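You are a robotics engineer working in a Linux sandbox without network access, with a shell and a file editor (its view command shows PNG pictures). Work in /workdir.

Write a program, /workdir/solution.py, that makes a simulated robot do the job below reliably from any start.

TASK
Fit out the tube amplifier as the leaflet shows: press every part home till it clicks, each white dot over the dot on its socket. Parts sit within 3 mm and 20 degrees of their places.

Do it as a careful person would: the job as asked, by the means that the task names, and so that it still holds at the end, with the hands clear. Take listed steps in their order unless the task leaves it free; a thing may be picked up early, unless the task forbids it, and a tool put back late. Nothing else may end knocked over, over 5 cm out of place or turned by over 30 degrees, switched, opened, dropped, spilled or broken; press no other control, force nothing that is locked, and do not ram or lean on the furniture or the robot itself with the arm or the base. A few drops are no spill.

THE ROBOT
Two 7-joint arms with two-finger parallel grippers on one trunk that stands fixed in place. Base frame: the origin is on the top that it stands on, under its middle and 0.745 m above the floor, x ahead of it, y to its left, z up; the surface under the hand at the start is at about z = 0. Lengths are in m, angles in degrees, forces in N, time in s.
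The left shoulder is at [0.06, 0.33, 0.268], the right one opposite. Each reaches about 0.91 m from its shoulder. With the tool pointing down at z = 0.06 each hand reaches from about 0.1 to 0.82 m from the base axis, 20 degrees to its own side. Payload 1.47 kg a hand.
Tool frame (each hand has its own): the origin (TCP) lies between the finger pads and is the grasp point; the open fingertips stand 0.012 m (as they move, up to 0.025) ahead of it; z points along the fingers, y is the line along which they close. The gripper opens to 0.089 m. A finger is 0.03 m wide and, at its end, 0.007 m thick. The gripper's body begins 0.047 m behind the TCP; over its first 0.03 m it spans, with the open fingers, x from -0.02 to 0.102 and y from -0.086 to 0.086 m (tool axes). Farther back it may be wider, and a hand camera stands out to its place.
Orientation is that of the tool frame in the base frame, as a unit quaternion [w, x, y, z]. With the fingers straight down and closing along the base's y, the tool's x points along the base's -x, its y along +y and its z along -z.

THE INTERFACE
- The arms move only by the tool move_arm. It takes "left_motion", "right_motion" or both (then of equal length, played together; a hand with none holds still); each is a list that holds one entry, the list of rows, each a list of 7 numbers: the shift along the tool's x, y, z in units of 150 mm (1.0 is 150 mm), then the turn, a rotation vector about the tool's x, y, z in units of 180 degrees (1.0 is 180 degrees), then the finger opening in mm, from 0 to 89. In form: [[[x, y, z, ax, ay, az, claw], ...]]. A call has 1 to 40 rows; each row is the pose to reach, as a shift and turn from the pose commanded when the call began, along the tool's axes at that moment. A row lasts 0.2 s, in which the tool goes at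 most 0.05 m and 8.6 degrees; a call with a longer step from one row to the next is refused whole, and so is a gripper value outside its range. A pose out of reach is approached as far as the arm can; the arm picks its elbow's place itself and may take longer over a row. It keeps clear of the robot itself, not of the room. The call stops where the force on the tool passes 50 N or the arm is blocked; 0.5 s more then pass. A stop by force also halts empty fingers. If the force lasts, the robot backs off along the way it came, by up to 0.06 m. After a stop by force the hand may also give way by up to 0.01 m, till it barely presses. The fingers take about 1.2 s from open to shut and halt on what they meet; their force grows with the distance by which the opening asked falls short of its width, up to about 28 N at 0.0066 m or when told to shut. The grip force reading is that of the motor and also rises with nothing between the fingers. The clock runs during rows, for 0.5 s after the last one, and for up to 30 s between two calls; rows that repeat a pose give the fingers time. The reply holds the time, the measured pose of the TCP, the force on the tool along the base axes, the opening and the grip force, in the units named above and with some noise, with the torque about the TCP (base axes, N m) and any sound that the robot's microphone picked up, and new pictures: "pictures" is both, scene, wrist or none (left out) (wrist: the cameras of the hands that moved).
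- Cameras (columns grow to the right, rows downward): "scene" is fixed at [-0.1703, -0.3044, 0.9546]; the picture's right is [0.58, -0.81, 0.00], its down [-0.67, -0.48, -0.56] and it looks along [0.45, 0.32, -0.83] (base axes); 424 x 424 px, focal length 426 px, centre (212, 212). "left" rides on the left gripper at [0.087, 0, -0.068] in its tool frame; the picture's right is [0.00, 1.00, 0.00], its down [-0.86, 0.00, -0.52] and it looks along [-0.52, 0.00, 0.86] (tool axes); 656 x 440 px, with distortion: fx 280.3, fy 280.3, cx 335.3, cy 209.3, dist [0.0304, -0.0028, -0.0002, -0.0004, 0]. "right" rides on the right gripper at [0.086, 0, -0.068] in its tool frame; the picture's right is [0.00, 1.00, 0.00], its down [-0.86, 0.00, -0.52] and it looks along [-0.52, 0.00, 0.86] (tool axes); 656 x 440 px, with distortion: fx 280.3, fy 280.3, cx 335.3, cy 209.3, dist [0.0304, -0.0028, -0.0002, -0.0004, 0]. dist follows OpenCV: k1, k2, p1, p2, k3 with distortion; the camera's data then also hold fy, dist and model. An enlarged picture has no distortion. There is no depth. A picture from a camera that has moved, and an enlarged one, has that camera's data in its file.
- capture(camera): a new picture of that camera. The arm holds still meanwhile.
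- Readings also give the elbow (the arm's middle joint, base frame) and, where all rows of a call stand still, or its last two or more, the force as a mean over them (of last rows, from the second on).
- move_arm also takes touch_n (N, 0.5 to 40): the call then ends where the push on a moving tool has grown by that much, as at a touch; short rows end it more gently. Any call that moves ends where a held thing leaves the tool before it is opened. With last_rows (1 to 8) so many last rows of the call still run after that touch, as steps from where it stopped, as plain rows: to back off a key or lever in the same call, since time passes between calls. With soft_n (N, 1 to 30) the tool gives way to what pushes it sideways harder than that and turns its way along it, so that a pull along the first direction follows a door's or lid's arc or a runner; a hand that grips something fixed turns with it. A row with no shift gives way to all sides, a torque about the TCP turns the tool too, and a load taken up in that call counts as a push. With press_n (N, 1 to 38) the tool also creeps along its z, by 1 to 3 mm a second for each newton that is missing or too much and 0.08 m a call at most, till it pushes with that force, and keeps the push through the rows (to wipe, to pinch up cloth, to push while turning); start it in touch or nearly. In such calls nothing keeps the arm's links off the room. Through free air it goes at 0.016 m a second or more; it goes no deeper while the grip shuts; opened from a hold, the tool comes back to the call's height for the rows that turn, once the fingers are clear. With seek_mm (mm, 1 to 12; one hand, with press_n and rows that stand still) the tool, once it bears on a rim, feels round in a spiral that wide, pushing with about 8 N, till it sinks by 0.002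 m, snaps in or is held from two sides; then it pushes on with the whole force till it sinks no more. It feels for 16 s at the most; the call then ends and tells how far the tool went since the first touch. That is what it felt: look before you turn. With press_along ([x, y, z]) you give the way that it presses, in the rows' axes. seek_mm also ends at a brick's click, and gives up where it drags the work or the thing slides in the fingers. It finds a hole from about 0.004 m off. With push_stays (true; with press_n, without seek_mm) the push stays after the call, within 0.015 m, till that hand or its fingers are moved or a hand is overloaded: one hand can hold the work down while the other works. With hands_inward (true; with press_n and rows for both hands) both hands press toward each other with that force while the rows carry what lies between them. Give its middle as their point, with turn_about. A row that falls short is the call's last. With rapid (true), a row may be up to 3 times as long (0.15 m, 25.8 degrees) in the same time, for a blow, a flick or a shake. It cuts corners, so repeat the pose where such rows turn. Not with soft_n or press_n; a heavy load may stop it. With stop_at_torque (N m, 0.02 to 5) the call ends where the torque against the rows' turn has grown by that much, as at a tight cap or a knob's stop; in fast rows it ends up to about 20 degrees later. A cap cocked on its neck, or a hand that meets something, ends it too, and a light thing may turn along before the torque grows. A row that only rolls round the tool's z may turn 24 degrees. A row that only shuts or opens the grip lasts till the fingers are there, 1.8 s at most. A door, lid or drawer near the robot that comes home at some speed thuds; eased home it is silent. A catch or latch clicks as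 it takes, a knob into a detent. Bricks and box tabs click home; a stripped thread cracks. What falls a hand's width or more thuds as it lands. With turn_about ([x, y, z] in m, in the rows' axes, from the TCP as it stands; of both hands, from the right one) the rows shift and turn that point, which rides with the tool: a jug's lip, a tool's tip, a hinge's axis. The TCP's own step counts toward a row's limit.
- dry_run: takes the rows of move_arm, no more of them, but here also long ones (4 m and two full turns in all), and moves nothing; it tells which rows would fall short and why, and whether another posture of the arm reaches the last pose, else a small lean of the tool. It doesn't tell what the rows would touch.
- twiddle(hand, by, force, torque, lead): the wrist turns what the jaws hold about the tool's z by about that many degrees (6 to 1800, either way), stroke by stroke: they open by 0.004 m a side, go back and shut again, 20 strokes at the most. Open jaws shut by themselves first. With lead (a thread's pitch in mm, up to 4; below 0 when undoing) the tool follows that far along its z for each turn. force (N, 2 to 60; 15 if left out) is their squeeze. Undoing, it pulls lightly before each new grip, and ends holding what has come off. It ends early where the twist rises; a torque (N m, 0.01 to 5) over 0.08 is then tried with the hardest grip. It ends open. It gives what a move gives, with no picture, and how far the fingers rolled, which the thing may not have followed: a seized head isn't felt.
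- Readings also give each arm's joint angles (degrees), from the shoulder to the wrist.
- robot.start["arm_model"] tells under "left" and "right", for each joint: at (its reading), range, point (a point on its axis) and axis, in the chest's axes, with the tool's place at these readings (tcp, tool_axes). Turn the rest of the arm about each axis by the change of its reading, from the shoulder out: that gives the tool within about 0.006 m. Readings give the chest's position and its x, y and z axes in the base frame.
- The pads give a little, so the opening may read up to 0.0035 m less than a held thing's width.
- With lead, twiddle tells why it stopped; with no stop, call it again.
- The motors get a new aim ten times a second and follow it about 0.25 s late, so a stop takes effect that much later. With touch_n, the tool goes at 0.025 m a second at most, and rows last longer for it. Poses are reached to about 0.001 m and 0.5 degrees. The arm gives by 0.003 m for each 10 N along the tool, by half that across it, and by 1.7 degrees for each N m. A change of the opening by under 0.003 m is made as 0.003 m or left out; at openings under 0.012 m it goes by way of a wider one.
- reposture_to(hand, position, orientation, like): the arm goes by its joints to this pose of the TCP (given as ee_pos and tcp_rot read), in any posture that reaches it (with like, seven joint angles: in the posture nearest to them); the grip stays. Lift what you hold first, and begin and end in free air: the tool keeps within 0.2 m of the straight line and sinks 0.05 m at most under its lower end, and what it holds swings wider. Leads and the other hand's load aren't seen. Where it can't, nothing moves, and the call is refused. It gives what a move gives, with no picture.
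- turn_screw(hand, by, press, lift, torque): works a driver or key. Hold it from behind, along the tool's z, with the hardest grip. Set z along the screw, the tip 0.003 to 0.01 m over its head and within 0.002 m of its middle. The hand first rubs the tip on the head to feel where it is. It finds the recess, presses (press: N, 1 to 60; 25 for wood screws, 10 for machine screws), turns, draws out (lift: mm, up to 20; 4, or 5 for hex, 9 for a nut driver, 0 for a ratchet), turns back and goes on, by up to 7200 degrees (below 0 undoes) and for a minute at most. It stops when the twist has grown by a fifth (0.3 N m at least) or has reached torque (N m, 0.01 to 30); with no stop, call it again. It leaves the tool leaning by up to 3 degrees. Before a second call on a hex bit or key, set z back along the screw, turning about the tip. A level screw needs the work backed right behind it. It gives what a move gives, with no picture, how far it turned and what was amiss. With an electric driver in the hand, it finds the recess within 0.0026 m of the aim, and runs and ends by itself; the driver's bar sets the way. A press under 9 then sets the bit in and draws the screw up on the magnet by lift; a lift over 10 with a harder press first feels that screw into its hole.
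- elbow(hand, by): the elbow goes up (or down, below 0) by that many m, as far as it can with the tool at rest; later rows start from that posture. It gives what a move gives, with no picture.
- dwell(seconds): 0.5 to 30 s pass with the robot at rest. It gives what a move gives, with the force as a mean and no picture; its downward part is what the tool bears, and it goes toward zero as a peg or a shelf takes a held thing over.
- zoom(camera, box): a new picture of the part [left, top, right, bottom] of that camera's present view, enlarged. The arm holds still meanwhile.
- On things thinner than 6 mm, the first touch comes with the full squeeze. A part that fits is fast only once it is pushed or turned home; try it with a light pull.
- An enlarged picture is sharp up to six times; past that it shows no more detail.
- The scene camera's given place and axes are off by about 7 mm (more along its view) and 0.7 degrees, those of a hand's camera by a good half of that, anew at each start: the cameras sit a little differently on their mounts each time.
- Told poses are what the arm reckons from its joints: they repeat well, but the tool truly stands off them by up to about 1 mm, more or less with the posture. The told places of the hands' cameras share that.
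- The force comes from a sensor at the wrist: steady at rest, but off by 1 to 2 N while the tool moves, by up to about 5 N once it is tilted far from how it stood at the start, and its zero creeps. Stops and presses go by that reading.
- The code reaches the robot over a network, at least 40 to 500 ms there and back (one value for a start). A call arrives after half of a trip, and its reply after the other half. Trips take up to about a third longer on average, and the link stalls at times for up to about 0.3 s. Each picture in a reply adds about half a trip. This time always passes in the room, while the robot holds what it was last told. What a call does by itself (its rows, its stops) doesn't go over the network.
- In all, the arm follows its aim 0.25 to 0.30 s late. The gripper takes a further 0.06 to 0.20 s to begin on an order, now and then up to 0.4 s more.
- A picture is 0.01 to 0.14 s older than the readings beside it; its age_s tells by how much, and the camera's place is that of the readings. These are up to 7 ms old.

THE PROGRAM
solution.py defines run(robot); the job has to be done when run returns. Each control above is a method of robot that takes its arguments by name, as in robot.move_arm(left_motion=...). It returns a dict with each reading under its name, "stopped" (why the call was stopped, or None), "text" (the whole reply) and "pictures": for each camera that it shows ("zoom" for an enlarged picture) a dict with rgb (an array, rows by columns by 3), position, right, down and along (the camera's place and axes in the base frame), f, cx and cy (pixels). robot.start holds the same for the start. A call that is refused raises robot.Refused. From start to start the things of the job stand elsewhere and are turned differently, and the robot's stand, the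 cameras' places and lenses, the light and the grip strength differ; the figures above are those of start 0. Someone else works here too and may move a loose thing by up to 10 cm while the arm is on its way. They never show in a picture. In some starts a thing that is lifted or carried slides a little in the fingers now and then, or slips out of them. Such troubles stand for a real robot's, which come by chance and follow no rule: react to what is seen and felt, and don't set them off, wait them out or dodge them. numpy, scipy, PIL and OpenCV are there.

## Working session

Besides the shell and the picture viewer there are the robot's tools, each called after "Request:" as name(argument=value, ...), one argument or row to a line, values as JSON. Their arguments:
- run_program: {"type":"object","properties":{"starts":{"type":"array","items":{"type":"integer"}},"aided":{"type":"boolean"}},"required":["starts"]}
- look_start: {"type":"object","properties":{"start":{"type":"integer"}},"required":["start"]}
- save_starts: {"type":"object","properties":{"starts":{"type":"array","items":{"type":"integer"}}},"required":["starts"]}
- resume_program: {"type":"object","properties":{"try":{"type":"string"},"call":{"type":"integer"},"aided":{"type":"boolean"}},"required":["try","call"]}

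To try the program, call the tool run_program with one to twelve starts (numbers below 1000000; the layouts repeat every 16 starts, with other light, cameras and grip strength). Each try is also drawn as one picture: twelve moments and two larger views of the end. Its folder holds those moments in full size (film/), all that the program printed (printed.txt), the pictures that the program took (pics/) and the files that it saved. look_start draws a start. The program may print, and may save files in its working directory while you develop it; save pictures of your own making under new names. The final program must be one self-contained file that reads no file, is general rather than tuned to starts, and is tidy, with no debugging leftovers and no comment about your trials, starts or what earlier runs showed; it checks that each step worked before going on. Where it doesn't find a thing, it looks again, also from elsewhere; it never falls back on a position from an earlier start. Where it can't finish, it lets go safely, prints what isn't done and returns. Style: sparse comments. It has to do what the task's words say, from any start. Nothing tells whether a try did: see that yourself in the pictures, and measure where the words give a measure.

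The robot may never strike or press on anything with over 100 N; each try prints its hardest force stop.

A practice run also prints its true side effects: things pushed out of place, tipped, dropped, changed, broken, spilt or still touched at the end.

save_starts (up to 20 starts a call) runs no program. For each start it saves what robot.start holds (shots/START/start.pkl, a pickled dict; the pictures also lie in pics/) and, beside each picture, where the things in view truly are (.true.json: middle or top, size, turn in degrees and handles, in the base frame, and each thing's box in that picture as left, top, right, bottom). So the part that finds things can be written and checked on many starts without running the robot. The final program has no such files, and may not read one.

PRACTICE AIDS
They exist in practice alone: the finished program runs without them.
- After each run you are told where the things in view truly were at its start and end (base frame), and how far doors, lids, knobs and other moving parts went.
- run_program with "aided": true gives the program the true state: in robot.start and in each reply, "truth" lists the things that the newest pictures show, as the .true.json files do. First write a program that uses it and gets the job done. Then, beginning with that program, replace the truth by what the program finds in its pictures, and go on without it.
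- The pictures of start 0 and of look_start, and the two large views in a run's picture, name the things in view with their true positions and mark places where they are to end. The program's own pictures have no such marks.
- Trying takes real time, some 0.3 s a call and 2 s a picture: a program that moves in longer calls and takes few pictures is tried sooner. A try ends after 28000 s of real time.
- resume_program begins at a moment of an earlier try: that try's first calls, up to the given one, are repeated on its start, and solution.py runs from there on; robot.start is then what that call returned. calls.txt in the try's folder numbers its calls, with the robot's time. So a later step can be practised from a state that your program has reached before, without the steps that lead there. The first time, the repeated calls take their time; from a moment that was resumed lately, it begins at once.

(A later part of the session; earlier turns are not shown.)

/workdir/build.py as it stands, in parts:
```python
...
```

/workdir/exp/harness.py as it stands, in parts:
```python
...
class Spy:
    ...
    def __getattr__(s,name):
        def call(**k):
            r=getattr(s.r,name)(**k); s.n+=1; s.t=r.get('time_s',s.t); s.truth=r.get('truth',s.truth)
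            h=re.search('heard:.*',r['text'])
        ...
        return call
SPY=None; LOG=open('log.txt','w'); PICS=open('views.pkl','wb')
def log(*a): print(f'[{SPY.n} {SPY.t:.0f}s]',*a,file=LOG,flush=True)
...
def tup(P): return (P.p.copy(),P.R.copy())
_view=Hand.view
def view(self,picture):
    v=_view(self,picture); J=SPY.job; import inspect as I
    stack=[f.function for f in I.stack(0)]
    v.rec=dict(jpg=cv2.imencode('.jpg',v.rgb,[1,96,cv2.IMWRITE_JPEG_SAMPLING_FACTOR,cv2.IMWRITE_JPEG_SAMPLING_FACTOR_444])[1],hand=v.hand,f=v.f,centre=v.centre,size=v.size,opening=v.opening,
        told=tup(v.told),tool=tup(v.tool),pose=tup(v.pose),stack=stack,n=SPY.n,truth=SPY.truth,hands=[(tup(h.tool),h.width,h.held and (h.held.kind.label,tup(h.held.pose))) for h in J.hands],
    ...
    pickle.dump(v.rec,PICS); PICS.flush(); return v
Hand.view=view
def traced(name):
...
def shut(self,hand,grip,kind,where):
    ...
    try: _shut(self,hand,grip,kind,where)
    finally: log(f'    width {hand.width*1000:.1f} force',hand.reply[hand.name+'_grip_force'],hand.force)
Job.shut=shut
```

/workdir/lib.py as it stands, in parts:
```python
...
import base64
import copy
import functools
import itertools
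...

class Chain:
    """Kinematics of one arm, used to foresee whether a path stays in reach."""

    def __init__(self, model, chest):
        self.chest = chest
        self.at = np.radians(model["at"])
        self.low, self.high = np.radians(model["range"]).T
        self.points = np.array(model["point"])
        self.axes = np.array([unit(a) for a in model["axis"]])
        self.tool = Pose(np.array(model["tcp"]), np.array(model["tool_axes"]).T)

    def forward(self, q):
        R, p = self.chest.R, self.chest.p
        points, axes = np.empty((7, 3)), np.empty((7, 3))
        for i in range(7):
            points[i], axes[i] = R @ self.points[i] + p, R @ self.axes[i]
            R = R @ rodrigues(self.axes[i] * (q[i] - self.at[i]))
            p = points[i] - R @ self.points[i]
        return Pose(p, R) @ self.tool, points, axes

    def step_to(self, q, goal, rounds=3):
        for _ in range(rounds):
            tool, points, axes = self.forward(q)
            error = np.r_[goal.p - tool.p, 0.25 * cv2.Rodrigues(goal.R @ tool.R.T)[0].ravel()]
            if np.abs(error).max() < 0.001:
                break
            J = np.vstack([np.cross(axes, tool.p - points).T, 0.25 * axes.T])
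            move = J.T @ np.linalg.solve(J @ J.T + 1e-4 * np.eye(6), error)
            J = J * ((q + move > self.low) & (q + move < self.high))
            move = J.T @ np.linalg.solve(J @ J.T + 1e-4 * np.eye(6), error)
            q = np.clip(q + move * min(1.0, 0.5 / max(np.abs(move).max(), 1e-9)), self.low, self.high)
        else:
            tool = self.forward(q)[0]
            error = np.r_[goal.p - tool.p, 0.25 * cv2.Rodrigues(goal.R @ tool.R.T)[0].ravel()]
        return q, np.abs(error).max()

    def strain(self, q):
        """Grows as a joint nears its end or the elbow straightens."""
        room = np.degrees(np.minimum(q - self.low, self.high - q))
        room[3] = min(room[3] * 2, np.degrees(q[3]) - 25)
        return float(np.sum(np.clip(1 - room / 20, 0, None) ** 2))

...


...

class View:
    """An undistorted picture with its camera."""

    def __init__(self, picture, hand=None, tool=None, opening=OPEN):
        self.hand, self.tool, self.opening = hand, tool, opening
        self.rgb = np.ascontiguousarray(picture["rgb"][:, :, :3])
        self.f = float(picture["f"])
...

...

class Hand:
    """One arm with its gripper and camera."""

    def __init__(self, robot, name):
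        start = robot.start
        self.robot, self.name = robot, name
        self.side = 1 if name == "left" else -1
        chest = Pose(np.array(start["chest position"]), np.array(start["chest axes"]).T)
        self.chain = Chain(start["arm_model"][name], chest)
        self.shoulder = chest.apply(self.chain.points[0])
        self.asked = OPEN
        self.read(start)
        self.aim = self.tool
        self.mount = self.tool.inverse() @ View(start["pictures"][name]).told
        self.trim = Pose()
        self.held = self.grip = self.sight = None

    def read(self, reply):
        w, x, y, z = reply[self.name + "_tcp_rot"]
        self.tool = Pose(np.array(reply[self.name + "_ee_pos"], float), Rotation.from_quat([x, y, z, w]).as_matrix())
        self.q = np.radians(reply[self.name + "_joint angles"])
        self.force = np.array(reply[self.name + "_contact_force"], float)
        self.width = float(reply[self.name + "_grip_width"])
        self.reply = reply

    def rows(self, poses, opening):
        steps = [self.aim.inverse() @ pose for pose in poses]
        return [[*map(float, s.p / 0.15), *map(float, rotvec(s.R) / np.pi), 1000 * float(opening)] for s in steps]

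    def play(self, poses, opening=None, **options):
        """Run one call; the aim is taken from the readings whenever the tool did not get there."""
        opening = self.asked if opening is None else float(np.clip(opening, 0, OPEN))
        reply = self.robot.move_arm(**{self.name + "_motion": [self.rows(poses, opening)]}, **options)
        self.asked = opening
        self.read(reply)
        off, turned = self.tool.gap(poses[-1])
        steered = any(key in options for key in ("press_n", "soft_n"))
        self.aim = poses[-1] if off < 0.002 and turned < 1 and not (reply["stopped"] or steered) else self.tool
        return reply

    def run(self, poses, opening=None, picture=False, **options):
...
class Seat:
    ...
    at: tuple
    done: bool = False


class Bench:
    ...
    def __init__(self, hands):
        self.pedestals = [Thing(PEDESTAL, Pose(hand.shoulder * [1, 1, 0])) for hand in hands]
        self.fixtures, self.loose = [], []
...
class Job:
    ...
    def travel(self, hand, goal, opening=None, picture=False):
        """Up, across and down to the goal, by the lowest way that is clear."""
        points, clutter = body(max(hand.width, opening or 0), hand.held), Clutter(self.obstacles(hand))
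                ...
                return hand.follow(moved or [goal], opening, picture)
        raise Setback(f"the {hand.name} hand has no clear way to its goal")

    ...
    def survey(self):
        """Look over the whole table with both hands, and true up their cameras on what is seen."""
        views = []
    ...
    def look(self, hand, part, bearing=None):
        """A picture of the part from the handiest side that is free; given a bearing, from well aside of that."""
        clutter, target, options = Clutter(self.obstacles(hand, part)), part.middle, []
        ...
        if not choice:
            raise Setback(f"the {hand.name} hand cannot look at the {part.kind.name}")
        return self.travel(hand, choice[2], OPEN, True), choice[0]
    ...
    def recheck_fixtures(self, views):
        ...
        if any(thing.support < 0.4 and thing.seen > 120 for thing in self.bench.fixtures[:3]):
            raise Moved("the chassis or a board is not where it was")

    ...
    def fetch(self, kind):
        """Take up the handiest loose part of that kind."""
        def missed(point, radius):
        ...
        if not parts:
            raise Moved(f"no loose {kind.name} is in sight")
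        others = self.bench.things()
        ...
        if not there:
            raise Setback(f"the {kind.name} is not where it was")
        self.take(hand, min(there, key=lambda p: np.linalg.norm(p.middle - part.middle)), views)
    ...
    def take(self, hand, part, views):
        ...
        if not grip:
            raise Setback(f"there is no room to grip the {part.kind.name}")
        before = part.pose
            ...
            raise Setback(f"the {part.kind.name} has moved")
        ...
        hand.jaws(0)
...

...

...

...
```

View /workdir/tmp/v.png

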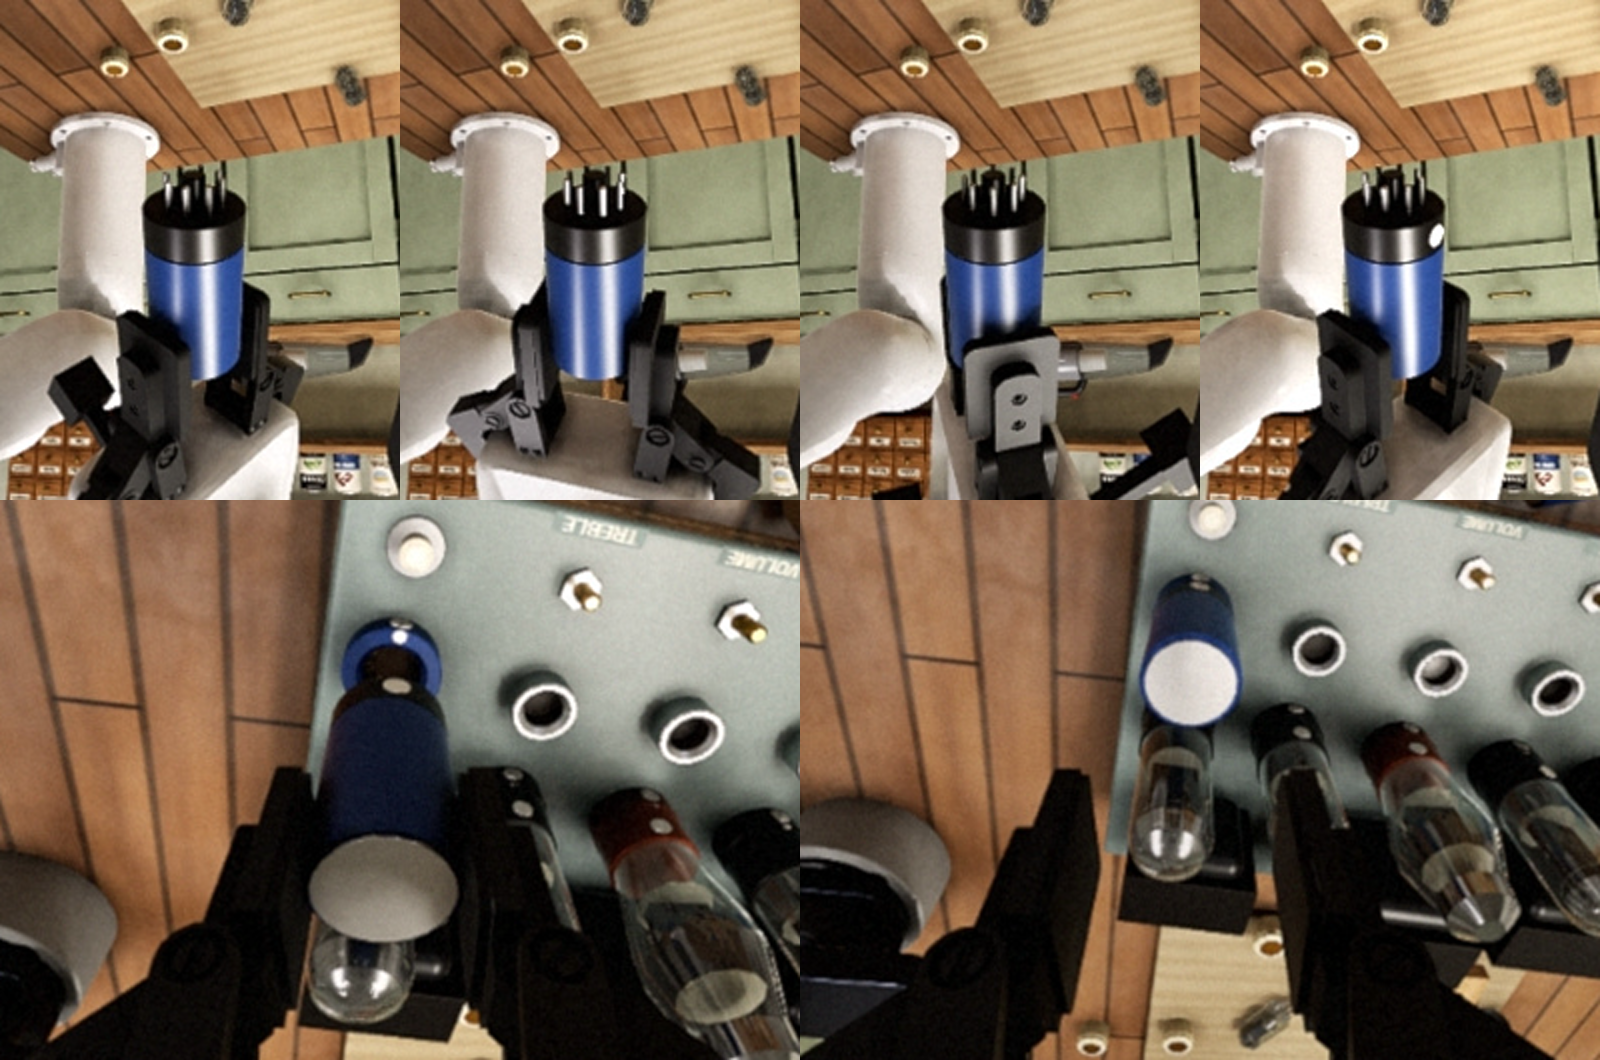

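```bash
cd /workdir; python3 - <<'E'
p='src/b_arm.py'; s=open(p).read()
a=s.index("class Chain:"); b=s.index("class View:")
s=s[:a]+'''class Chain:
    """Kinematics of one arm."""

    def __init__(self, model, chest):
        self.chest = chest
        self.at = np.radians(model["at"])
        self.low, self.high = np.radians(model["range"]).T
        self.points = np.array(model["point"])
        self.axes = np.array([unit(a) for a in model["axis"]])
        self.tool = Pose(np.array(model["tcp"]), np.array(model["tool_axes"]).T)
        self.shoulder = chest.apply(self.points[0])

    def forward(self, q):
        R, p = self.chest.R, self.chest.p
        points, axes = np.empty((7, 3)), np.empty((7, 3))
        for i in range(7):
            points[i], axes[i] = R @ self.points[i] + p, R @ self.axes[i]
            R = R @ rodrigues(self.axes[i] * (q[i] - self.at[i]))
            p = points[i] - R @ self.points[i]
        return Pose(p, R) @ self.tool, points, axes

    def converge(self, q, goal, locked=None):
        """The joint angles near q that put the tool at the goal, or None."""
        for _ in range(25):
            tool, points, axes = self.forward(q)
            error = np.r_[goal.p - tool.p, 0.25 * cv2.Rodrigues(goal.R @ tool.R.T)[0].ravel()]
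            if np.abs(error).max() < 0.001:
                return q
            J = np.vstack([np.cross(axes, tool.p - points).T, 0.25 * axes.T]) * (np.arange(7) != locked)
            move = J.T @ np.linalg.solve(J @ J.T + 1e-4 * np.eye(6), error)
            q = q + move * min(1.0, 0.4 / max(np.abs(move).max(), 1e-9))
        return None

    def solve(self, goal):
        """The posture that has the elbow on top, or as near that as the wrist's range allows."""
        q = np.radians([heading(goal.p - 0.25 * goal.axis - self.shoulder) * self.axes[0, 2], -10, 0, 100, 0, 90, 0])
        tool, _, axes = self.forward(q)
        q[6] = np.radians(heading(tool.R.T @ goal.R[:, 0])) * (axes[6] @ tool.axis)
        q = self.converge(q, goal, locked=2)
        if q is None:
            return None
        wrist = wrap(np.degrees(q[6]))
        q[6] = np.radians(np.clip(wrist, -168, 168))
        return q if abs(wrist) <= 168 else self.converge(q, goal, locked=6)

    def follow(self, q, poses):
        """The posture at the end of a short path that starts from q."""
        for pose in poses:
            q = None if q is None else self.converge(q, pose)
        return q

    def strain(self, q):
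        """Grows as a joint nears its end, the elbow straightens or it swings aside."""
        if q is None:
            return np.inf
        room = np.degrees(np.minimum(q - self.low, self.high - q))
        room[3] = min(room[3] * 2, np.degrees(q[3]) - 20)
        return float(np.sum(np.clip(1 - room / 20, 0, None) ** 2) + q[2] ** 2) if room.min() > 2 else np.inf


def between(a, b, stride=0.04, twist=8.0):
    """Evenly spaced poses that lead from a to b."""
    step = rotvec(a.R.T @ b.R)
    count = int(np.ceil(max(np.linalg.norm(b.p - a.p) / stride, np.degrees(np.linalg.norm(step)) / twist, 1)))
    return [Pose(a.p + t * (b.p - a.p), a.R @ rodrigues(t * step)) for t in np.arange(1, count + 1) / count]


'''+s[b:]
a=s.index("class Hand:")
s=s[:a]+'''class Hand:
    """One arm with its gripper and camera."""

    def __init__(self, robot, name):
        start = robot.start
        self.robot, self.name = robot, name
        self.side = 1 if name == "left" else -1
        self.chain = Chain(start["arm_model"][name],
                           Pose(np.array(start["chest position"]), np.array(start["chest axes"]).T))
        self.asked, self.snapped = OPEN, False
        self.read(start)
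        self.aim = self.tool
        self.mount = self.tool.inverse() @ View(start["pictures"][name]).told
        self.trim = Pose()
        self.held = self.grip = self.sight = None

    def read(self, reply):
        w, x, y, z = reply[self.name + "_tcp_rot"]
        self.tool = Pose(np.array(reply[self.name + "_ee_pos"], float), Rotation.from_quat([x, y, z, w]).as_matrix())
        self.q = np.radians(reply[self.name + "_joint angles"])
        self.force = np.array(reply[self.name + "_contact_force"], float)
        self.torque = np.array(reply[self.name + "_moment"], float)
        self.width = float(reply[self.name + "_grip_width"])
        self.snapped |= bool(re.search("heard:.*(snap|click)", reply["text"]))

    def arrive(self, reply, goal):
        """Take in the reply to a move and tell whether the goal was reached."""
        self.read(reply)
        off, turned = self.tool.gap(goal)
        arrived = not reply["stopped"] and off < 0.012 and turned < 3
        self.aim = goal if arrived else self.tool
        return arrived

    def move(self, goal, opening=None, stride=0.03, **options):
        """One straight move; tells whether it got to the goal."""
        poses = between(self.aim, goal, max(stride, self.aim.gap(goal)[0] / 38))
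        steps = [self.aim.inverse() @ pose for pose in poses + [goal] * (len(poses) > 1)]
        self.asked = self.asked if opening is None else float(np.clip(opening, 0, OPEN))
        rows = [[*map(float, step.p / 0.15), *map(float, rotvec(step.R) / np.pi), 1000 * self.asked] for step in steps]
        return self.arrive(self.robot.move_arm(**{self.name + "_motion": [rows]}, **options), goal)

    def go(self, goal, opening=None):
        if not self.move(goal, opening) or self.tool.gap(goal)[0] > 0.004:
            self.aim = self.tool
            raise Setback(f"the {self.name} hand stopped short")

    def feel(self, goal, force, stride=0.002):
        """Move straight to the goal or till the push grows by force; tells whether something was met."""
        return not self.move(goal, stride=stride, touch_n=force)

    def jaws(self, opening):
        self.move(self.aim, opening)

    def swing_to(self, goal, posture):
        """Go by the joints; tells whether the robot accepted the way."""
        x, y, z, w = Rotation.from_matrix(goal.R).as_quat().tolist()
        try:
            reply = self.robot.reposture_to(hand=self.name, position=goal.p.tolist(), orientation=[w, x, y, z],
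                                            like=np.degrees(posture).tolist())
        except self.robot.Refused:
            return False
        if not self.arrive(reply, goal):
            raise Setback(f"the {self.name} hand stopped on its way")
        return True

    def roll_to(self, wrist):
        """Turn the last joint alone to that angle."""
        posture = np.r_[self.q[:6], np.radians(wrist)]
        tool, _, axes = self.chain.forward(self.q)
        if not self.swing_to(self.aim.rolled((wrist - np.degrees(self.q[6])) * (axes[6] @ tool.axis)), posture):
            raise Setback(f"the {self.name} hand cannot roll here")

    def effort(self, *poses):
        """The cost of going to the first pose and on through the others."""
        q = self.chain.solve(poses[0])
        if q is None:
            return np.inf
        return max(self.chain.strain(self.chain.follow(q, [pose])) for pose in poses) + np.abs(q - self.q).max() / 8

    def camera_at(self, eye, target, side):
        """Tool pose that puts the camera at eye, on the given side of the tool, with target clear of the fingers."""
        sight = frame(target - eye, cross(Z, -level(side)))
        return Pose(np.asarray(eye, float), sight @ turn(X, -12)) @ self.mount.inverse()

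    def capture(self):
        view = View(self.robot.capture(camera=self.name)["pictures"][self.name], self.name, self.tool)
        view.pose = view.told @ self.trim
        return study(view)
'''
s=s.replace('''    def __init__(self, picture, hand=None, tool=None, opening=OPEN):
        self.hand, self.tool, self.opening = hand, tool, opening
''','''    def __init__(self, picture, hand=None, tool=None):
        self.hand, self.tool = hand, tool
''')
open(p,'w').write(s)
p='src/f_bench.py'; s=open(p).read()
s=s.replace("hand.shoulder * [1, 1, 0]","hand.chain.shoulder * [1, 1, 0]"); open(p,'w').write(s)
E
cat > src/g_job.py <<'E'


# ---------------------------------------------------------------- the job

class Job:
    def __init__(self, robot):
        self.hands = [Hand(robot, name) for name in ("left", "right")]
        self.bench = Bench(self.hands)
        self.misses = []

    def other(self, hand):
        return self.hands[hand.side > 0]

    def obstacles(self, hand, without=None):
        other = self.other(hand)
        carried = [Thing(other.held.shapes, other.tool @ other.held.pose)] if other.held else []
        return [t for t in self.bench.things() if t is not without] + [gripper_at(other.tool, other.width)] + carried

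    # ---- getting about

    def travel(self, hand, goal, opening=None):
        """Up, across and down to the goal, by the lowest way that is clear."""
        chain, clutter = hand.chain, Clutter(self.obstacles(hand))
        points, final = body(max(hand.width, opening or 0), hand.held), chain.solve(goal)
        for detour, height in itertools.product((0, 0.32, 0.42), (0.17, 0.22, 0.29)):
            up, over = (pose.shifted(Z * max(0, height - pose.apply(points)[:, 2].min())) for pose in (hand.aim, goal))
            postures = [chain.follow(q, [pose]) for q, pose in ((hand.q, up), (final, over))]
            if max(map(chain.strain, postures)) == np.inf:
                continue
            stops = [over]
            if detour:
                halfway = chain.forward(np.mean(postures, 0))[0]
                stops.insert(0, Pose(np.array([detour, (up.p + over.p)[1] / 2, max(up.p[2], over.p[2])]), halfway.R))
                postures.insert(1, chain.converge(np.mean(postures, 0), stops[0]))
                if chain.strain(postures[1]) == np.inf:
                    continue
            way = [chain.forward(q)[0] for a, b in zip(postures, postures[1:]) for q in np.linspace(a, b, 20)]
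            if clutter.clearance(points, way, 0.03) < max(0.004, 0.7 * clutter.clearance(points, [up, over], 0.03)):
                continue
            if up.gap(hand.aim)[0] > 0.003:
                hand.go(up)
                self.check_hold(hand)
            if all(hand.swing_to(stop, posture) for stop, posture in zip(stops, postures[1:])):
                self.check_hold(hand)
                if over.gap(goal)[0] > 0 or opening not in (None, hand.asked):
                    hand.go(goal, opening)
                return self.check_hold(hand)
        raise Setback(f"the {hand.name} hand has no clear way to its goal")

    def park(self, hand):
        spot = np.array([0.28, 0.54 * hand.side, 0.31])
        if np.linalg.norm(hand.tool.p - spot) > 0.01:
            poses = [Pose(spot, pointing_down(hand.side * yaw)) for yaw in range(-90, 181, 45)]
            self.travel(hand, min(poses, key=hand.effort))

    def back_off(self):
        for hand in self.hands:
            if hand.tool.p[2] < 0.2:
                hand.feel(hand.aim.advanced(-0.03), 15, 0.005)

    # ---- looking

    def survey(self):
        """Look over the whole table with both hands, and true up their cameras on what is seen."""
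        views = []
        for hand in self.hands:
            self.park(self.other(hand))
            for x, y, side in ((0.30, 0.64, 60), (0.50, 0.58, 20), (0.50, 0.36, 0), (0.44, 0.14, 0), (0.36, -0.04, -45),
                               (0.25, 0.0, -90), (0.25, 0.18, -80), (0.28, 0.38, -30), (0.22, 0.54, 60)):
                eye = np.array([x, y * hand.side, 0.35]) + np.random.uniform(-0.015, 0.015, 3)
                with contextlib.suppress(Setback):
                    self.travel(hand, hand.camera_at(eye, eye - Z, side * hand.side), None if hand.held else OPEN)
                    views.append(hand.capture())
        self.bench.fixtures = find_fixtures(views)
        self.true_up(self.bench.fixtures, views, (16, 10, 6, 4))
        self.bench.loose = self.bench.parts_in(views)
        self.true_up(self.bench.fixtures + self.bench.loose, views, (5, 3, 3))

    def true_up(self, things, views, reaches):
        trims = fit(things, views, reaches, slack=(0.006, 0.012))
        for hand in self.hands:
            hand.trim = hand.trim @ trims.get(hand.name, Pose())

    def look(self, hand, part, bearing=None):
        """A picture of the part from the handiest side that is free; given a bearing, from well aside of that."""
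        clutter, target, options = Clutter(self.obstacles(hand, part)), part.middle, []
        for way, side in itertools.product(range(0, 360, 30), (0, 45, -45, 90, -90)):
            eye = target * [1, 1, 0] + 0.09 * level(way) + Z * max(0.245, target[2] + 0.21)
            cost = abs(side) / 150 + abs(abs(part.pose.axis @ level(way)) - 0.7) / 2
            options.append((cost + (0 if bearing is None else abs(abs(wrap(way - bearing)) - 100) / 40),
                            (way, eye, hand.camera_at(eye, target, way + side))))

        def surcharge(option):
            _, eye, pose = option
            sights = np.linspace([target, *part.ends], eye, 30)[2:15]
            hidden = np.mean(clutter.distances(sights.reshape(-1, 3), 0.005).reshape(-1, 3).min(0) < 0.002)
            cost = 2 * hidden + tightness(clutter.clearance(body(OPEN), [pose], 0.04) - 0.015, 0.025)
            return cost + hand.effort(pose) if cost < np.inf else cost

        choice = cheapest(options, surcharge)[1]
        if not choice:
            raise Setback(f"the {hand.name} hand cannot look at the {part.kind.name}")
        self.travel(hand, choice[2], OPEN)
        return hand.capture(), choice[0]

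    def recheck_fixtures(self, views):
        fit(self.bench.fixtures, views, (7, 4, 3))
        if any(thing.support < 0.4 and thing.seen > 120 for thing in self.bench.fixtures[:3]):
            raise Moved("the chassis or a board is not where it was")

    # ---- taking up and laying down

    def fetch(self, kind):
        """Take up the handiest loose part of that kind."""
        def missed(point, radius):
            return sum(np.linalg.norm(tool.p - point) < radius for _, tool in self.misses)

        parts = [part for part in self.bench.loose if part.kind is kind]
        if not parts:
            raise Moved(f"no loose {kind.name} is in sight")
        others = self.bench.things()
        part = min(parts, key=lambda p: best_grip(p, [t for t in others if t is not p])[0] + 4 * missed(p.middle, 0.07))
        hand = self.hands[int(part.middle[1] < self.bench.chassis.pose.p[1] / 2)]
        if missed(part.middle, 0.07) % 3 == 2 and abs(part.middle[1]) < 0.3:
            hand = self.other(hand)
        self.misses.append((hand, Pose(part.middle)))
        self.park(self.other(hand))
        first, bearing = self.look(hand, part)
        views = [first, self.look(hand, part, bearing)[0]]
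        self.recheck_fixtures(views)
        self.bench.update(views, part.middle)
        there = [p for p in self.bench.loose if p.kind is kind and np.linalg.norm(p.middle - part.middle) < 0.04]
        if not there:
            raise Setback(f"the {kind.name} is not where it was")
        self.take(hand, min(there, key=lambda p: np.linalg.norm(p.middle - part.middle)), views)
        self.misses = [miss for miss in self.misses if np.linalg.norm(miss[1].p - part.middle) > 0.07]

    def take(self, hand, part, views):
        def reach(poses):
            failed = sum(np.exp(-(tool.gap(poses[0])[0] / 0.008) ** 2 - (tool.gap(poses[0])[1] / 12) ** 2)
                         for _, tool in self.misses)
            return 3 * failed + hand.effort(poses[-1], poses[0])

        grip = best_grip(part, self.obstacles(hand, part), reach)[1]
        if not grip:
            raise Setback(f"there is no room to grip the {part.kind.name}")
        before = part.pose
        self.misses.append((hand, before @ grip.tool))
        self.travel(hand, (before @ grip.tool).advanced(-0.055), grip.opening)
        last, check = hand.capture(), Thing(part.shapes, before)
        fit([check], [last], (8, 4))
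        if check.support < 0.5 or np.linalg.norm(last.project(check.middle) - last.project(part.middle)) > 7:
            raise Setback(f"the {part.kind.name} has moved")
        fit([part], views + [last], (4, 3))
        goal = (part.pose if part.kind.waists else before.shifted(part.middle - before.apply(Z * part.kind.length / 2))) @ grip.tool
        if not hand.feel(goal.advanced(-0.008), 5, 0.005) and hand.feel(goal, 4):
            hand.move(hand.aim.advanced(-0.001))
        if hand.tool.gap(goal)[0] > 0.0045:
            raise Setback(f"the fingers met something beside the {part.kind.name}")
        self.shut(hand, grip, part.kind, part.pose)
        self.bench.loose.remove(part)
        hand.feel(hand.aim.shifted(Z * 0.022), 15, 0.005)
        self.check_hold(hand)

    def shut(self, hand, grip, kind, where):
        """Shut the fingers on a part; they centre it between them."""
        hand.jaws(0)
        if abs(hand.width + 0.0005 - grip.width) > 0.0045:
            hand.jaws(grip.opening)
            raise Setback(f"the fingers did not close on the {kind.name} as they should")
        held = hand.tool.inverse() @ where
        if abs(held.axis[1]) < 0.5:
            held = Pose(held.p * [1, 0, 1], rodrigues(swing(held.axis, held.axis * [1, 0, 1])) @ held.R)
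        hand.held, hand.grip, hand.sight = Thing([kind], held), replace(grip, width=hand.width), None

    def check_hold(self, hand):
        if hand.held and hand.width < 0.5 * hand.grip.width:
            name, hand.held = hand.held.kind.name, None
            raise Moved(f"the {name} slipped out of the fingers")

    def set_down(self, hand):
        """Put what the hand holds on a free spot: level if it is long, else as upright as the fingers allow."""
        held, points, floor = hand.held, body(hand.width, hand.held), self.bench.floors()
        wanted = 90 if held.kind.waists and hand.grip.use != CROWN else 0
        lean = min((turn(Y, a) for a in range(-40, 41, 2)),
                   key=lambda R: abs(angle(DOWN @ R @ held.pose.axis, Z) - wanted) + 0.1 * angle(R[2], Z))
        patch = np.array(list(itertools.product(np.linspace(-1, 1, 9), np.linspace(-1, 1, 7), [0])))
        patch *= [0.006 + held.kind.length / 2, 0.022 + held.kind.radius, 0] if wanted else [0.03, 0.03, 0]
        self.park(self.other(hand))
        clutter, options = Clutter(self.obstacles(hand)), []
        for yaw in range(0, 360, 45):
            R = pointing_down(yaw) @ lean
            offset = np.r_[(R @ held.middle)[:2], (points @ R[2]).min()]
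            cost = hand.aim.gap(Pose(hand.aim.p, R))[1] / 600
            options += [(cost + 3 * np.hypot(x - hand.aim.p[0], y - hand.aim.p[1]), (np.array([x, y, 0]), R, offset))
                        for x in np.arange(0.24, 0.5, 0.02) for y in np.arange(-0.5, 0.6, 0.02)]

        def goal_for(spot, R, offset):
            height = floor(spot + patch @ turn(Z, heading(R @ held.pose.axis)).T)
            return None if height is None else Pose(spot + Z * height - offset, R)

        def surcharge(option):
            goal = goal_for(*option)
            if not goal or clutter.clearance(body(hand.width + 0.016), [goal.shifted(Z * 0.008)]) < 0.005:
                return np.inf
            return hand.effort(goal)

        choice = cheapest(options, surcharge)[1]
        if not choice:
            raise Setback(f"there is no free spot for the {held.kind.name}")
        goal = goal_for(*choice)
        self.travel(hand, goal.shifted(Z * 0.025))
        if not hand.feel(goal.shifted(Z * 0.008), 4, 0.005):
            hand.feel(goal.shifted(-Z * 0.003), 2.5, 0.0015)
        self.bench.loose.append(Thing(held.shapes, hand.tool @ held.pose))
        self.let_go(hand, 0.016, Z * 0.04)

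    def let_go(self, hand, play, away):
        hand.jaws(hand.width + play)
        hand.held = None
        hand.move(hand.aim.shifted(away), stride=0.015)

    # ---- between the hands

    def meeting_places(self, hand):
        """Part poses in the air, top toward the other hand and +x toward this one, with their costs."""
        for x, y, turned, tilt in itertools.product((0.32, 0.38), (0.06, 0.0), (0, 20, -20), (45, 35, 55)):
            toward = level(90 * hand.side + turned)
            cos, sin = level(tilt)[:2]
            yield (abs(turned) / 80 + abs(tilt - 45) / 50 + 2 * (x - 0.32) + 2 * (0.06 - y),
                   Pose(np.array([x, y * hand.side, 0.235]), frame(cos * Z - sin * toward, toward)))

    def pass_over(self, giver):
        """The other hand takes the part by its crown."""
        taker, held = self.other(giver), giver.held
        held.pose = held.pose.rolled(heading(-held.pose.R[2]))
        giving, clutter = held.pose.inverse(), Clutter(self.bench.things())
        options = [(cost + more, (grip, place)) for (cost, grip), (more, place)
                   in itertools.product(crown_beside(held.kind, giving, giver.width), self.meeting_places(giver))]

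        def surcharge(option):
            grip, place = option
            poses = place @ giving, (place @ grip.tool).advanced(-0.07), place @ grip.tool
            return (tightness(clutter.clearance(body(0.05), poses, 0.03) - 0.015, 0.015)
                    + giver.effort(poses[0]) + taker.effort(*poses[1:]))

        choice = cheapest(options, surcharge)[1]
        if not choice:
            return self.set_down(giver)
        grip, place = choice
        goal = place @ grip.tool
        self.park(taker)
        self.travel(giver, place @ giving)
        self.travel(taker, goal.advanced(-0.07), grip.opening)
        self.confirm(giver, [hand.capture().within(giver.tool) for hand in self.hands])
        if not taker.move(goal.advanced(-0.04)) or taker.feel(goal, 6, 0.005):
            taker.go(goal.advanced(-0.07))
            raise Setback(f"the {taker.name} hand touched the {held.kind.name} too soon")
        self.shut(taker, grip, held.kind, place)
        self.let_go(giver, 0.02, place.R[:, 0] * 0.07)
        return self.inspect(taker, place)

    def confirm(self, hand, views):
        """Check that a part still sits in the fingers as it was taken."""
        seen = Thing(hand.held.shapes, hand.held.pose)
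        fit([seen], views, (16, 10, 6, 4))
        settle(seen, views)
        if seen.support > 0.5 and np.linalg.norm(seen.ends - hand.held.ends, axis=1).max() > 0.005:
            hand.held = seen
            raise Setback(f"the {seen.kind.name} sits askew in the fingers")

    def inspect(self, hand, place=None):
        """Roll the part before the other camera, to learn just how it sits in the fingers and where its dot is."""
        viewer, held = self.other(hand), hand.held
        watching = Pose(np.array([0.085, 0, 0.022]), frame(-X, -Z))
        if place is None:
            options = [(cost, (place, place.rolled(roll) @ held.pose.inverse()))
                       for cost, place in self.meeting_places(viewer) for roll in range(0, 360, 90)]
            choice = cheapest(options, lambda option: hand.effort(option[1]) + viewer.effort(option[0] @ watching))[1]
            if not choice:
                raise Setback(f"the {held.kind.name} cannot be shown to the other hand")
            place = choice[0]
            self.park(viewer)
            self.travel(hand, choice[1])
        self.travel(viewer, place @ watching, OPEN)
        wrist, views = np.degrees(hand.q[6]), []
        rolls = np.linspace(-145, 145, 6) if held.kind.dot else np.clip(wrist, -80, 80) + np.array([-80, 0, 80])
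        for roll in rolls[::1 if wrist < 0 else -1]:
            hand.roll_to(roll)
            self.check_hold(hand)
            views.append(viewer.capture().within(hand.tool))
        self.measure(hand, views)

    def measure(self, hand, views):
        held = hand.held
        fit([held], views, (14, 8, 5, 3, 3), slack=(0.002, 0.004))
        if held.support < 0.5:
            raise Setback(f"the {held.kind.name} does not show clearly in the fingers")
        if held.kind.dot:
            bearing, clarity = find_dot(held, views)
            if clarity < 15:
                raise Setback(f"the dot of the {held.kind.name} does not show")
            held.pose = held.pose.rolled(bearing)
        hand.sight = self.foot_in(hand, hand.capture())

    def foot_in(self, hand, view):
        """Where the hand's own camera sees the foot of what it holds."""
        seen, view = Thing(hand.held.shapes, hand.held.pose), view.within(hand.tool)
        fit([seen], [view], (8, 5, 3))
        return view.project(seen.pose.p)

    # ---- pressing home

    def press_home(self, hand):
        kind, held = hand.held.kind, hand.held
        self.park(self.other(hand))
        clutter = Clutter(self.obstacles(hand))

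        def goal_for(seat, yaw):
            return self.bench.home(seat).rolled(yaw) @ held.pose.inverse()

        def surcharge(option):
            goal = goal_for(*option)
            way = [goal.shifted(Z * up) for up in np.arange(0.002, 0.1, 0.012)]
            cost = tightness(clutter.clearance(body(hand.width + 0.008), way), 0.006)
            return cost + hand.effort(goal, way[-1]) if cost < np.inf else cost

        yaws = {yaw: abs(yaw) / 8 for yaw in (0, 4, -4, 8, -8)} if kind.dot else dict.fromkeys(range(0, 360, 15), 0)
        choice = cheapest([(cost + seat.tries, (seat, yaw)) for yaw, cost in yaws.items()
                           for seat in self.bench.seats if seat.kind is kind and not seat.done], surcharge)[1]
        if not choice:
            return self.set_down(hand)
        choice[0].tries += 1
        self.travel(hand, goal_for(*choice).shifted(Z * (kind.rim - kind.home + 0.025)))
        self.hover_check(hand, hand.capture())
        return self.push(hand, choice[0], goal_for(*choice))

    def hover_check(self, hand, view):
        fit([self.bench.chassis], [view], (10, 6, 3, 3))
        if self.bench.chassis.support < 0.4:
            raise Moved("the chassis is not where it was")
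        if np.linalg.norm(self.foot_in(hand, view) - hand.sight) > 3:
            hand.sight = None
            raise Setback(f"the {hand.held.kind.name} has slid in the fingers")

    def push(self, hand, seat, goal):
        pass

    def thumb(self, hand, seat, R):
        """Press on the top of a part that stands in its place, with the shut fingertips."""
        top = Pose(self.bench.home(seat).apply(Z * (seat.kind.length + fingertip(0))), R)
        hand.go(top.shifted(Z * 0.02), 0)
        hand.feel(top.shifted(-Z * 0.025), 40)
        hand.move(top.shifted(Z * 0.03))

    # ---- the whole

    def step(self, kind):
        hand = next((hand for hand in self.hands if hand.held), None)
        if not hand:
            self.fetch(kind)
        elif hand.grip.use == SHIFT:
            self.set_down(hand)
        elif hand.grip.use == WAIST:
            self.pass_over(hand)
        elif hand.sight is None:
            self.inspect(hand)
        else:
            self.press_home(hand)
E
python3 - <<'E'
p='/workdir/src/f_bench.py'; s=open(p).read()
s=s.replace("    done: bool = False\n","    done: bool = False\n    tries: int = 0\n"); open(p,'w').write(s)
p='/workdir/src/a_base.py'; s=open(p).read()
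s=s.replace("import copy\n","import contextlib\nimport copy\n"); open(p,'w').write(s)
p='/workdir/exp/harness.py'; s=open(p).read()
s=s.replace('''            r=getattr(s.r,name)(**k); s.n+=1;''','''            try: r=getattr(s.r,name)(**k)
            except s.Refused as e: log('   REFUSED',name,str(e)[:200],k.get('position'),np.round(k.get('like',0)),[np.degrees(h.q).round() for h in s.job.hands]); raise
            if name=='reposture_to':
                q=np.array(r[k['hand']+'_joint angles']); h=s.job.hands[k['hand']=='right']
                print(s.n,k['hand'],'dq',np.abs(q-np.degrees(h.q)).max().round(),'t',round(r['time_s']-s.t,1),'dev',np.abs(q-k['like']).max().round(),'q',q.round(),'elbow z',r[k['hand']+'_elbow'][2],'err',(np.array(r[k['hand']+'_ee_pos'])-k['position'])*1000,file=MOVES,flush=True)
            s.n+=1;''')
s=s.replace("SPY=None; LOG","SPY=None; MOVES=open('moves.txt','w'); LOG")
s=s.replace("_view=Hand.view\ndef view(self,picture):\n    v=_view(self,picture)","_view=Hand.capture\ndef view(self):\n    v=_view(self)").replace("Hand.view=view","Hand.capture=view").replace("opening=v.opening","opening=self.width")
s=s.replace("hand.reply[hand.name+'_grip_force'],","")
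open(p,'w').write(s)
E
cat > exp/m2.py <<'E'
SEEN=set()
class Dev(Job):
    def oracle(self,hand,tag):
        held=hand.held; P=hand.tool@held.pose; t=versus(tag,held.kind,P)
        if t:
            off=t['centre']-P.apply(Z*held.kind.length/2); e=t['tilt']-angle(P.axis,Z)
            if abs(e)>2.5:
                c=held.middle; best=min(np.arange(-40,41,1.),key=lambda a:abs(angle(hand.tool.R@turn(Y,a)@held.pose.axis,Z)-t['tilt'])+.02*abs(a))
                log('    SLID tilt',e,best); held.nudge(np.r_[0,0,0,0,np.radians(best),0])
            if 0.002<np.linalg.norm(off)<.03: log('    SLID',off*1000); held.pose=held.pose.shifted(hand.tool.R.T@off); return True
    def confirm(self,hand,views):
        seen=Thing(hand.held.shapes,hand.held.pose); fit([seen],views,(16,10,6,4)); log('    confirm',(seen.ends-hand.held.ends).ravel()*1000,round(seen.support,2),round(sense(seen,views),2))
        c=hand.held.middle
        if self.oracle(hand,'pred') and np.linalg.norm(c-hand.held.middle)>.004: raise Setback('askew')
    def measure(self,hand,views):
        held=hand.held; seen=Thing(held.shapes,held.pose); fit([seen],views,(14,8,5,3,3),slack=(.002,.004))
        log('    measure',(seen.ends-held.ends).ravel()*1000,round(seen.support,2),seen.matched); self.oracle(hand,'pred')
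        if held.kind.dot:
            b,c=find_dot(held,views); log('    dot',round(b),round(c)); held.pose=held.pose.rolled(b)
        hand.sight=0; hand.capture()
    def hover_check(self,hand,view):
        c=Thing(CHASSIS,self.bench.chassis.pose); fit([c],[view],(10,6,3,3)); log('    chassis',(c.pose.p-self.bench.chassis.pose.p)*1000,round(c.support,2),c.seen)
        t=[t for t in SPY.truth if t['name'].endswith('chassis')]
        if t and np.linalg.norm(t[0]['centre'][:2]-self.bench.chassis.pose.p[:2])>.004: raise Moved('chassis')
    def recheck_fixtures(self,views):
        c=[Thing(t.shapes,t.pose) for t in self.bench.fixtures]; fit(c,views,(7,4,3)); log('    fixtures',[(round(a.support,2),int(a.seen),round(1000*a.pose.gap(b.pose)[0],1)) for a,b in zip(c,self.bench.fixtures)])
    def push(self,hand,seat,goal):
        kind=seat.kind; P=hand.tool@hand.held.pose; t=versus('hover',kind,P); off=(t['centre']-P.apply(Z*kind.length/2)) if t else np.zeros(3)
        if 0.0012<np.linalg.norm(off)<.012: goal=goal.shifted(-off)
        if kind.dot and t:
            e=wrap(t['yaw']-heading(self.bench.chassis.pose.R[:,0]))
            if abs(e)>12: log('    DOT WRONG',e); hand.held.pose=hand.held.pose.rolled(e); raise Setback('dot')
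        lift=Z*(kind.rim-kind.home+.003); hand.go(goal.shifted(lift)); bias=hand.aim.p-hand.tool.p; log('    seat',seat.at,'bias',bias*1000,'tool x',round(heading(goal.R[:,0])),'chassis',round(heading(self.bench.chassis.pose.R[:,0])))
        foot=lambda:(hand.tool.p[2]-goal.p[2]+kind.home)*1000
        g=goal.shifted(bias); F0,T0=hand.force,hand.torque; best=np.zeros(3); free=[]
        if kind not in SEEN or kind is CAPACITOR:
            SEEN.add(kind); out=[]
            for d in [(0,0),(1.3,0),(2.6,0),(0,2.6),(0,1.3),(-1.3,0),(-2.6,0),(0,-2.6),(0,-1.3)]:
                v=np.array([*d,0])/1000; hand.move(g.shifted(v+lift)); met=hand.feel(g.shifted(v+Z*.0035),4,.003 if kind is SHIELD else .0015)
                out.append(f'{d} z {foot():.1f} F {hand.force-F0} T {(hand.torque-T0)*1000}'); 
                if not met: free.append(v)
                hand.move(g.shifted(v+lift),stride=.01)
            log('    probe\n        '+'\n        '.join(out))
            if free: best=np.mean(free,0)
        for v in [best]+[.0018*level(a) for a in range(0,360,60)]:
            hand.move(g.shifted(v+lift)); met=hand.feel(g.shifted(v+Z*.004),6,.003 if kind is SHIELD else .0015); log('    enter',v*1000,met,f'{foot():.1f}',hand.force-F0,(hand.torque-T0)*1000)
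            if not met or foot()<1000*kind.home+6: break
            hand.move(g.shifted(v+lift),stride=.01)
        hand.snapped=False; out=[]
        if kind in (CAPACITOR,SHIELD,KNOB,JEWEL) and START%2:
            for k in range(30):
                hand.move(hand.aim.shifted(-Z*.0015)); out.append(f'{foot():.1f}:{hand.force[2]-F0[2]:.0f}/{np.hypot(*(hand.force-F0)[:2]):.0f}')
                if hand.snapped or hand.force[2]-F0[2]>26: break
            hand.move(hand.aim.shifted(Z*(hand.tool.p[2]-hand.aim.p[2]+bias[2])))
        else: hand.feel(g.shifted(v-Z*.02),24); out.append(f'{foot():.1f} {hand.force-F0}')
        log('    push',hand.snapped,' '.join(out))
        self.let_go(hand,.008,Z*(kind.length-kind.reach+.02))
        if not hand.snapped or (kind is POWER and START%4==0 and seat.at[0]>.1):
            was=hand.snapped; hand.capture(); versus('unsnapped',kind,self.bench.home(seat))
            top=Pose(self.bench.home(seat).apply(Z*(kind.length+fingertip(0))),goal.R); hand.go(top.shifted(Z*.02),0); hand.feel(top.shifted(-Z*.025),40)
            log('    thumb',was,hand.snapped,(hand.tool.p-top.p)*1000,hand.force); hand.move(top.shifted(Z*.03))
        hand.capture(); versus('home',kind,self.bench.home(seat)); seat.done=True
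def run(robot):
    global SPY
    SPY=Spy(robot); J=SPY.job=Dev(SPY); stale=True
    try:
        for kind in KINDS:
            fails=0
            while any(s.kind is kind and not s.done for s in J.bench.seats):
                try:
                    if stale:
                        J.survey(); stale=False; log('found',len(J.bench.loose),'lacking',J.bench.lacking(),[round(t.support,2) for t in J.bench.fixtures])
                    J.step(kind)
                except Setback as s:
                    log('SETBACK',s); fails+=1; stale=isinstance(s,Moved); J.back_off()
                    if fails>6:
                        log('GIVE UP',kind.name)
                        for h in J.hands:
                            if h.held:
                                try: J.set_down(h)
                                except Setback: h.jaws(OPEN); h.held=None
                        break
    except Exception: log(traceback.format_exc())
    print('cpu',time.process_time(),'t',SPY.t,sum(s.done for s in J.bench.seats))
E
export OMP_NUM_THREADS=1; python3 build.py exp/harness.py exp/m2.py; python3 - <<'E'
import sys; sys.path.insert(0,'/workdir')
from lib import *
import pickle,time
np.set_printoptions(precision=0,suppress=True)
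class F: start=pickle.load(open('/workdir/shots/1/start.pkl','rb'))
for n in('left','right'):
    h=Hand(F,n); t=time.time(); bad=0; N=0
    for x in (.12,.2,.3,.45,.6):
      for y in (-.1,.1,.3,.55):
        for z in (.03,.3):
          for yaw in range(0,360,15):
            q=h.chain.solve(Pose(np.array([x,y*h.side,z]),pointing_down(yaw))); N+=1
            if h.chain.strain(q)==np.inf: bad+=1; (x,y)!=(.12,.3) and print(n,x,y,z,yaw,None if q is None else np.degrees(q))
    print(n,bad,N,(time.time()-t)/N,np.degrees(h.chain.solve(h.tool)))
E
```

```text
left 0.2 0.3 0.03 0 [ 12. -64.   0. 195.  -0.  49.  12.]
left 0.2 0.3 0.03 15 [ 12. -64.   0. 195.  -0.  49.  27.]
left 0.2 0.3 0.03 30 [ 12. -64.   0. 195.  -0.  49.  42.]
left 0.2 0.3 0.03 45 [ 12. -64.   0. 195.  -0.  49.  57.]
left 0.2 0.3 0.03 60 [ 12. -64.   0. 195.  -0.  49.  72.]
left 0.2 0.3 0.03 75 [ 12. -64.   0. 195.  -0.  49.  87.]
left 0.2 0.3 0.03 90 [ 12. -64.   0. 195.  -0.  49. 102.]
left 0.2 0.3 0.03 105 [ 12. -64.   0. 195.  -0.  49. 117.]
left 0.2 0.3 0.03 120 [ 12. -64.   0. 195.  -0.  49. 132.]
left 0.2 0.3 0.03 135 [ 12. -64.   0. 195.  -0.  49. 147.]
left 0.2 0.3 0.03 150 [ 12. -64.   0. 195.  -0.  49. 162.]
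left 0.2 0.3 0.03 165 [ 10. -65.  21. 195.  25.  51. 168.]
left 0.2 0.3 0.03 180 [  12.  -64.    0.  195.   -0.   49. -168.]
left 0.2 0.3 0.03 195 [  12.  -64.    0.  195.   -0.   49. -153.]
left 0.2 0.3 0.03 210 [  12.  -64.    0.  195.   -0.   49. -138.]
left 0.2 0.3 0.03 225 [  12.  -64.    0.  195.   -0.   49. -123.]
left 0.2 0.3 0.03 240 [  12.  -64.    0.  195.   -0.   49. -108.]
left 0.2 0.3 0.03 255 [ 12. -64.   0. 195.  -0.  49. -93.]
left 0.2 0.3 0.03 270 [ 12. -64.   0. 195.  -0.  49. -78.]
left 0.2 0.3 0.03 285 [ 12. -64.   0. 195.  -0.  49. -63.]
left 0.2 0.3 0.03 300 [ 12. -64.   0. 195.  -0.  49. -48.]
left 0.2 0.3 0.03 315 [ 12. -64.   0. 195.  -0.  49. -33.]
left 0.2 0.3 0.03 330 [ 12. -64.   0. 195.  -0.  49. -18.]
left 0.2 0.3 0.03 345 [ 12. -64.   0. 195.  -0.  49.  -3.]
left 0.6 -0.1 0.3 0 None
left 0.6 -0.1 0.3 15 None
left 0.6 -0.1 0.3 30 None
left 0.6 -0.1 0.3 45 None
left 0.6 -0.1 0.3 60 None
left 0.6 -0.1 0.3 75 None
left 0.6 -0.1 0.3 90 None
left 0.6 -0.1 0.3 105 None
left 0.6 -0.1 0.3 120 None
left 0.6 -0.1 0.3 135 None
left 0.6 -0.1 0.3 150 None
left 0.6 -0.1 0.3 165 None
left 0.6 -0.1 0.3 180 None
left 0.6 -0.1 0.3 195 None
left 0.6 -0.1 0.3 210 None
left 0.6 -0.1 0.3 225 None
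left 0.6 -0.1 0.3 240 None
left 0.6 -0.1 0.3 255 None
left 0.6 -0.1 0.3 270 None
left 0.6 -0.1 0.3 285 None
left 0.6 -0.1 0.3 300 None
left 0.6 -0.1 0.3 315 None
left 0.6 -0.1 0.3 330 None
left 0.6 -0.1 0.3 345 None
left 72 960 0.0009650021791458129 [  32.  -23.    0.  125.   -0.   78. -148.]
right 0.2 0.3 0.03 0 [ 12. -64.   0. 195.   0.  49.  12.]
right 0.2 0.3 0.03 15 [ 12. -64.   0. 195.   0.  49.  -3.]
right 0.2 0.3 0.03 30 [ 12. -64.   0. 195.   0.  49. -18.]
right 0.2 0.3 0.03 45 [ 12. -64.   0. 195.   0.  49. -33.]
right 0.2 0.3 0.03 60 [ 12. -64.   0. 195.   0.  49. -48.]
right 0.2 0.3 0.03 75 [ 12. -64.   0. 195.   0.  49. -63.]
right 0.2 0.3 0.03 90 [ 12. -64.   0. 195.   0.  49. -78.]
right 0.2 0.3 0.03 105 [ 12. -64.   0. 195.   0.  49. -93.]
right 0.2 0.3 0.03 120 [  12.  -64.    0.  195.    0.   49. -108.]
right 0.2 0.3 0.03 135 [  12.  -64.    0.  195.    0.   49. -123.]
right 0.2 0.3 0.03 150 [  12.  -64.    0.  195.    0.   49. -138.]
right 0.2 0.3 0.03 165 [  12.  -64.    0.  195.    0.   49. -153.]
right 0.2 0.3 0.03 180 [  12.  -64.    0.  195.    0.   49. -168.]
right 0.2 0.3 0.03 195 [ 10. -65.  21. 195.  25.  51. 168.]
right 0.2 0.3 0.03 210 [ 12. -64.   0. 195.   0.  49. 162.]
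right 0.2 0.3 0.03 225 [ 12. -64.   0. 195.   0.  49. 147.]
right 0.2 0.3 0.03 240 [ 12. -64.   0. 195.   0.  49. 132.]
right 0.2 0.3 0.03 255 [ 12. -64.   0. 195.   0.  49. 117.]
right 0.2 0.3 0.03 270 [ 12. -64.   0. 195.   0.  49. 102.]
right 0.2 0.3 0.03 285 [ 12. -64.   0. 195.   0.  49.  87.]
right 0.2 0.3 0.03 300 [ 12. -64.   0. 195.   0.  49.  72.]
right 0.2 0.3 0.03 315 [ 12. -64.   0. 195.   0.  49.  57.]
right 0.2 0.3 0.03 330 [ 12. -64.   0. 195.   0.  49.  42.]
right 0.2 0.3 0.03 345 [ 12. -64.   0. 195.   0.  49.  27.]
right 0.6 -0.1 0.3 0 None
right 0.6 -0.1 0.3 15 None
right 0.6 -0.1 0.3 30 None
right 0.6 -0.1 0.3 45 None
right 0.6 -0.1 0.3 60 None
right 0.6 -0.1 0.3 75 None
right 0.6 -0.1 0.3 90 None
right 0.6 -0.1 0.3 105 None
right 0.6 -0.1 0.3 120 None
right 0.6 -0.1 0.3 135 None
right 0.6 -0.1 0.3 150 None
right 0.6 -0.1 0.3 165 None
right 0.6 -0.1 0.3 180 None
right 0.6 -0.1 0.3 195 None
right 0.6 -0.1 0.3 210 None
right 0.6 -0.1 0.3 225 None
right 0.6 -0.1 0.3 240 None
right 0.6 -0.1 0.3 255 None
right 0.6 -0.1 0.3 270 None
right 0.6 -0.1 0.3 285 None
right 0.6 -0.1 0.3 300 None
right 0.6 -0.1 0.3 315 None
right 0.6 -0.1 0.3 330 None
right 0.6 -0.1 0.3 345 None
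right 72 960 0.0009310940901438395 [  35.  -17.    0.  113.    0.   84. -145.]
```

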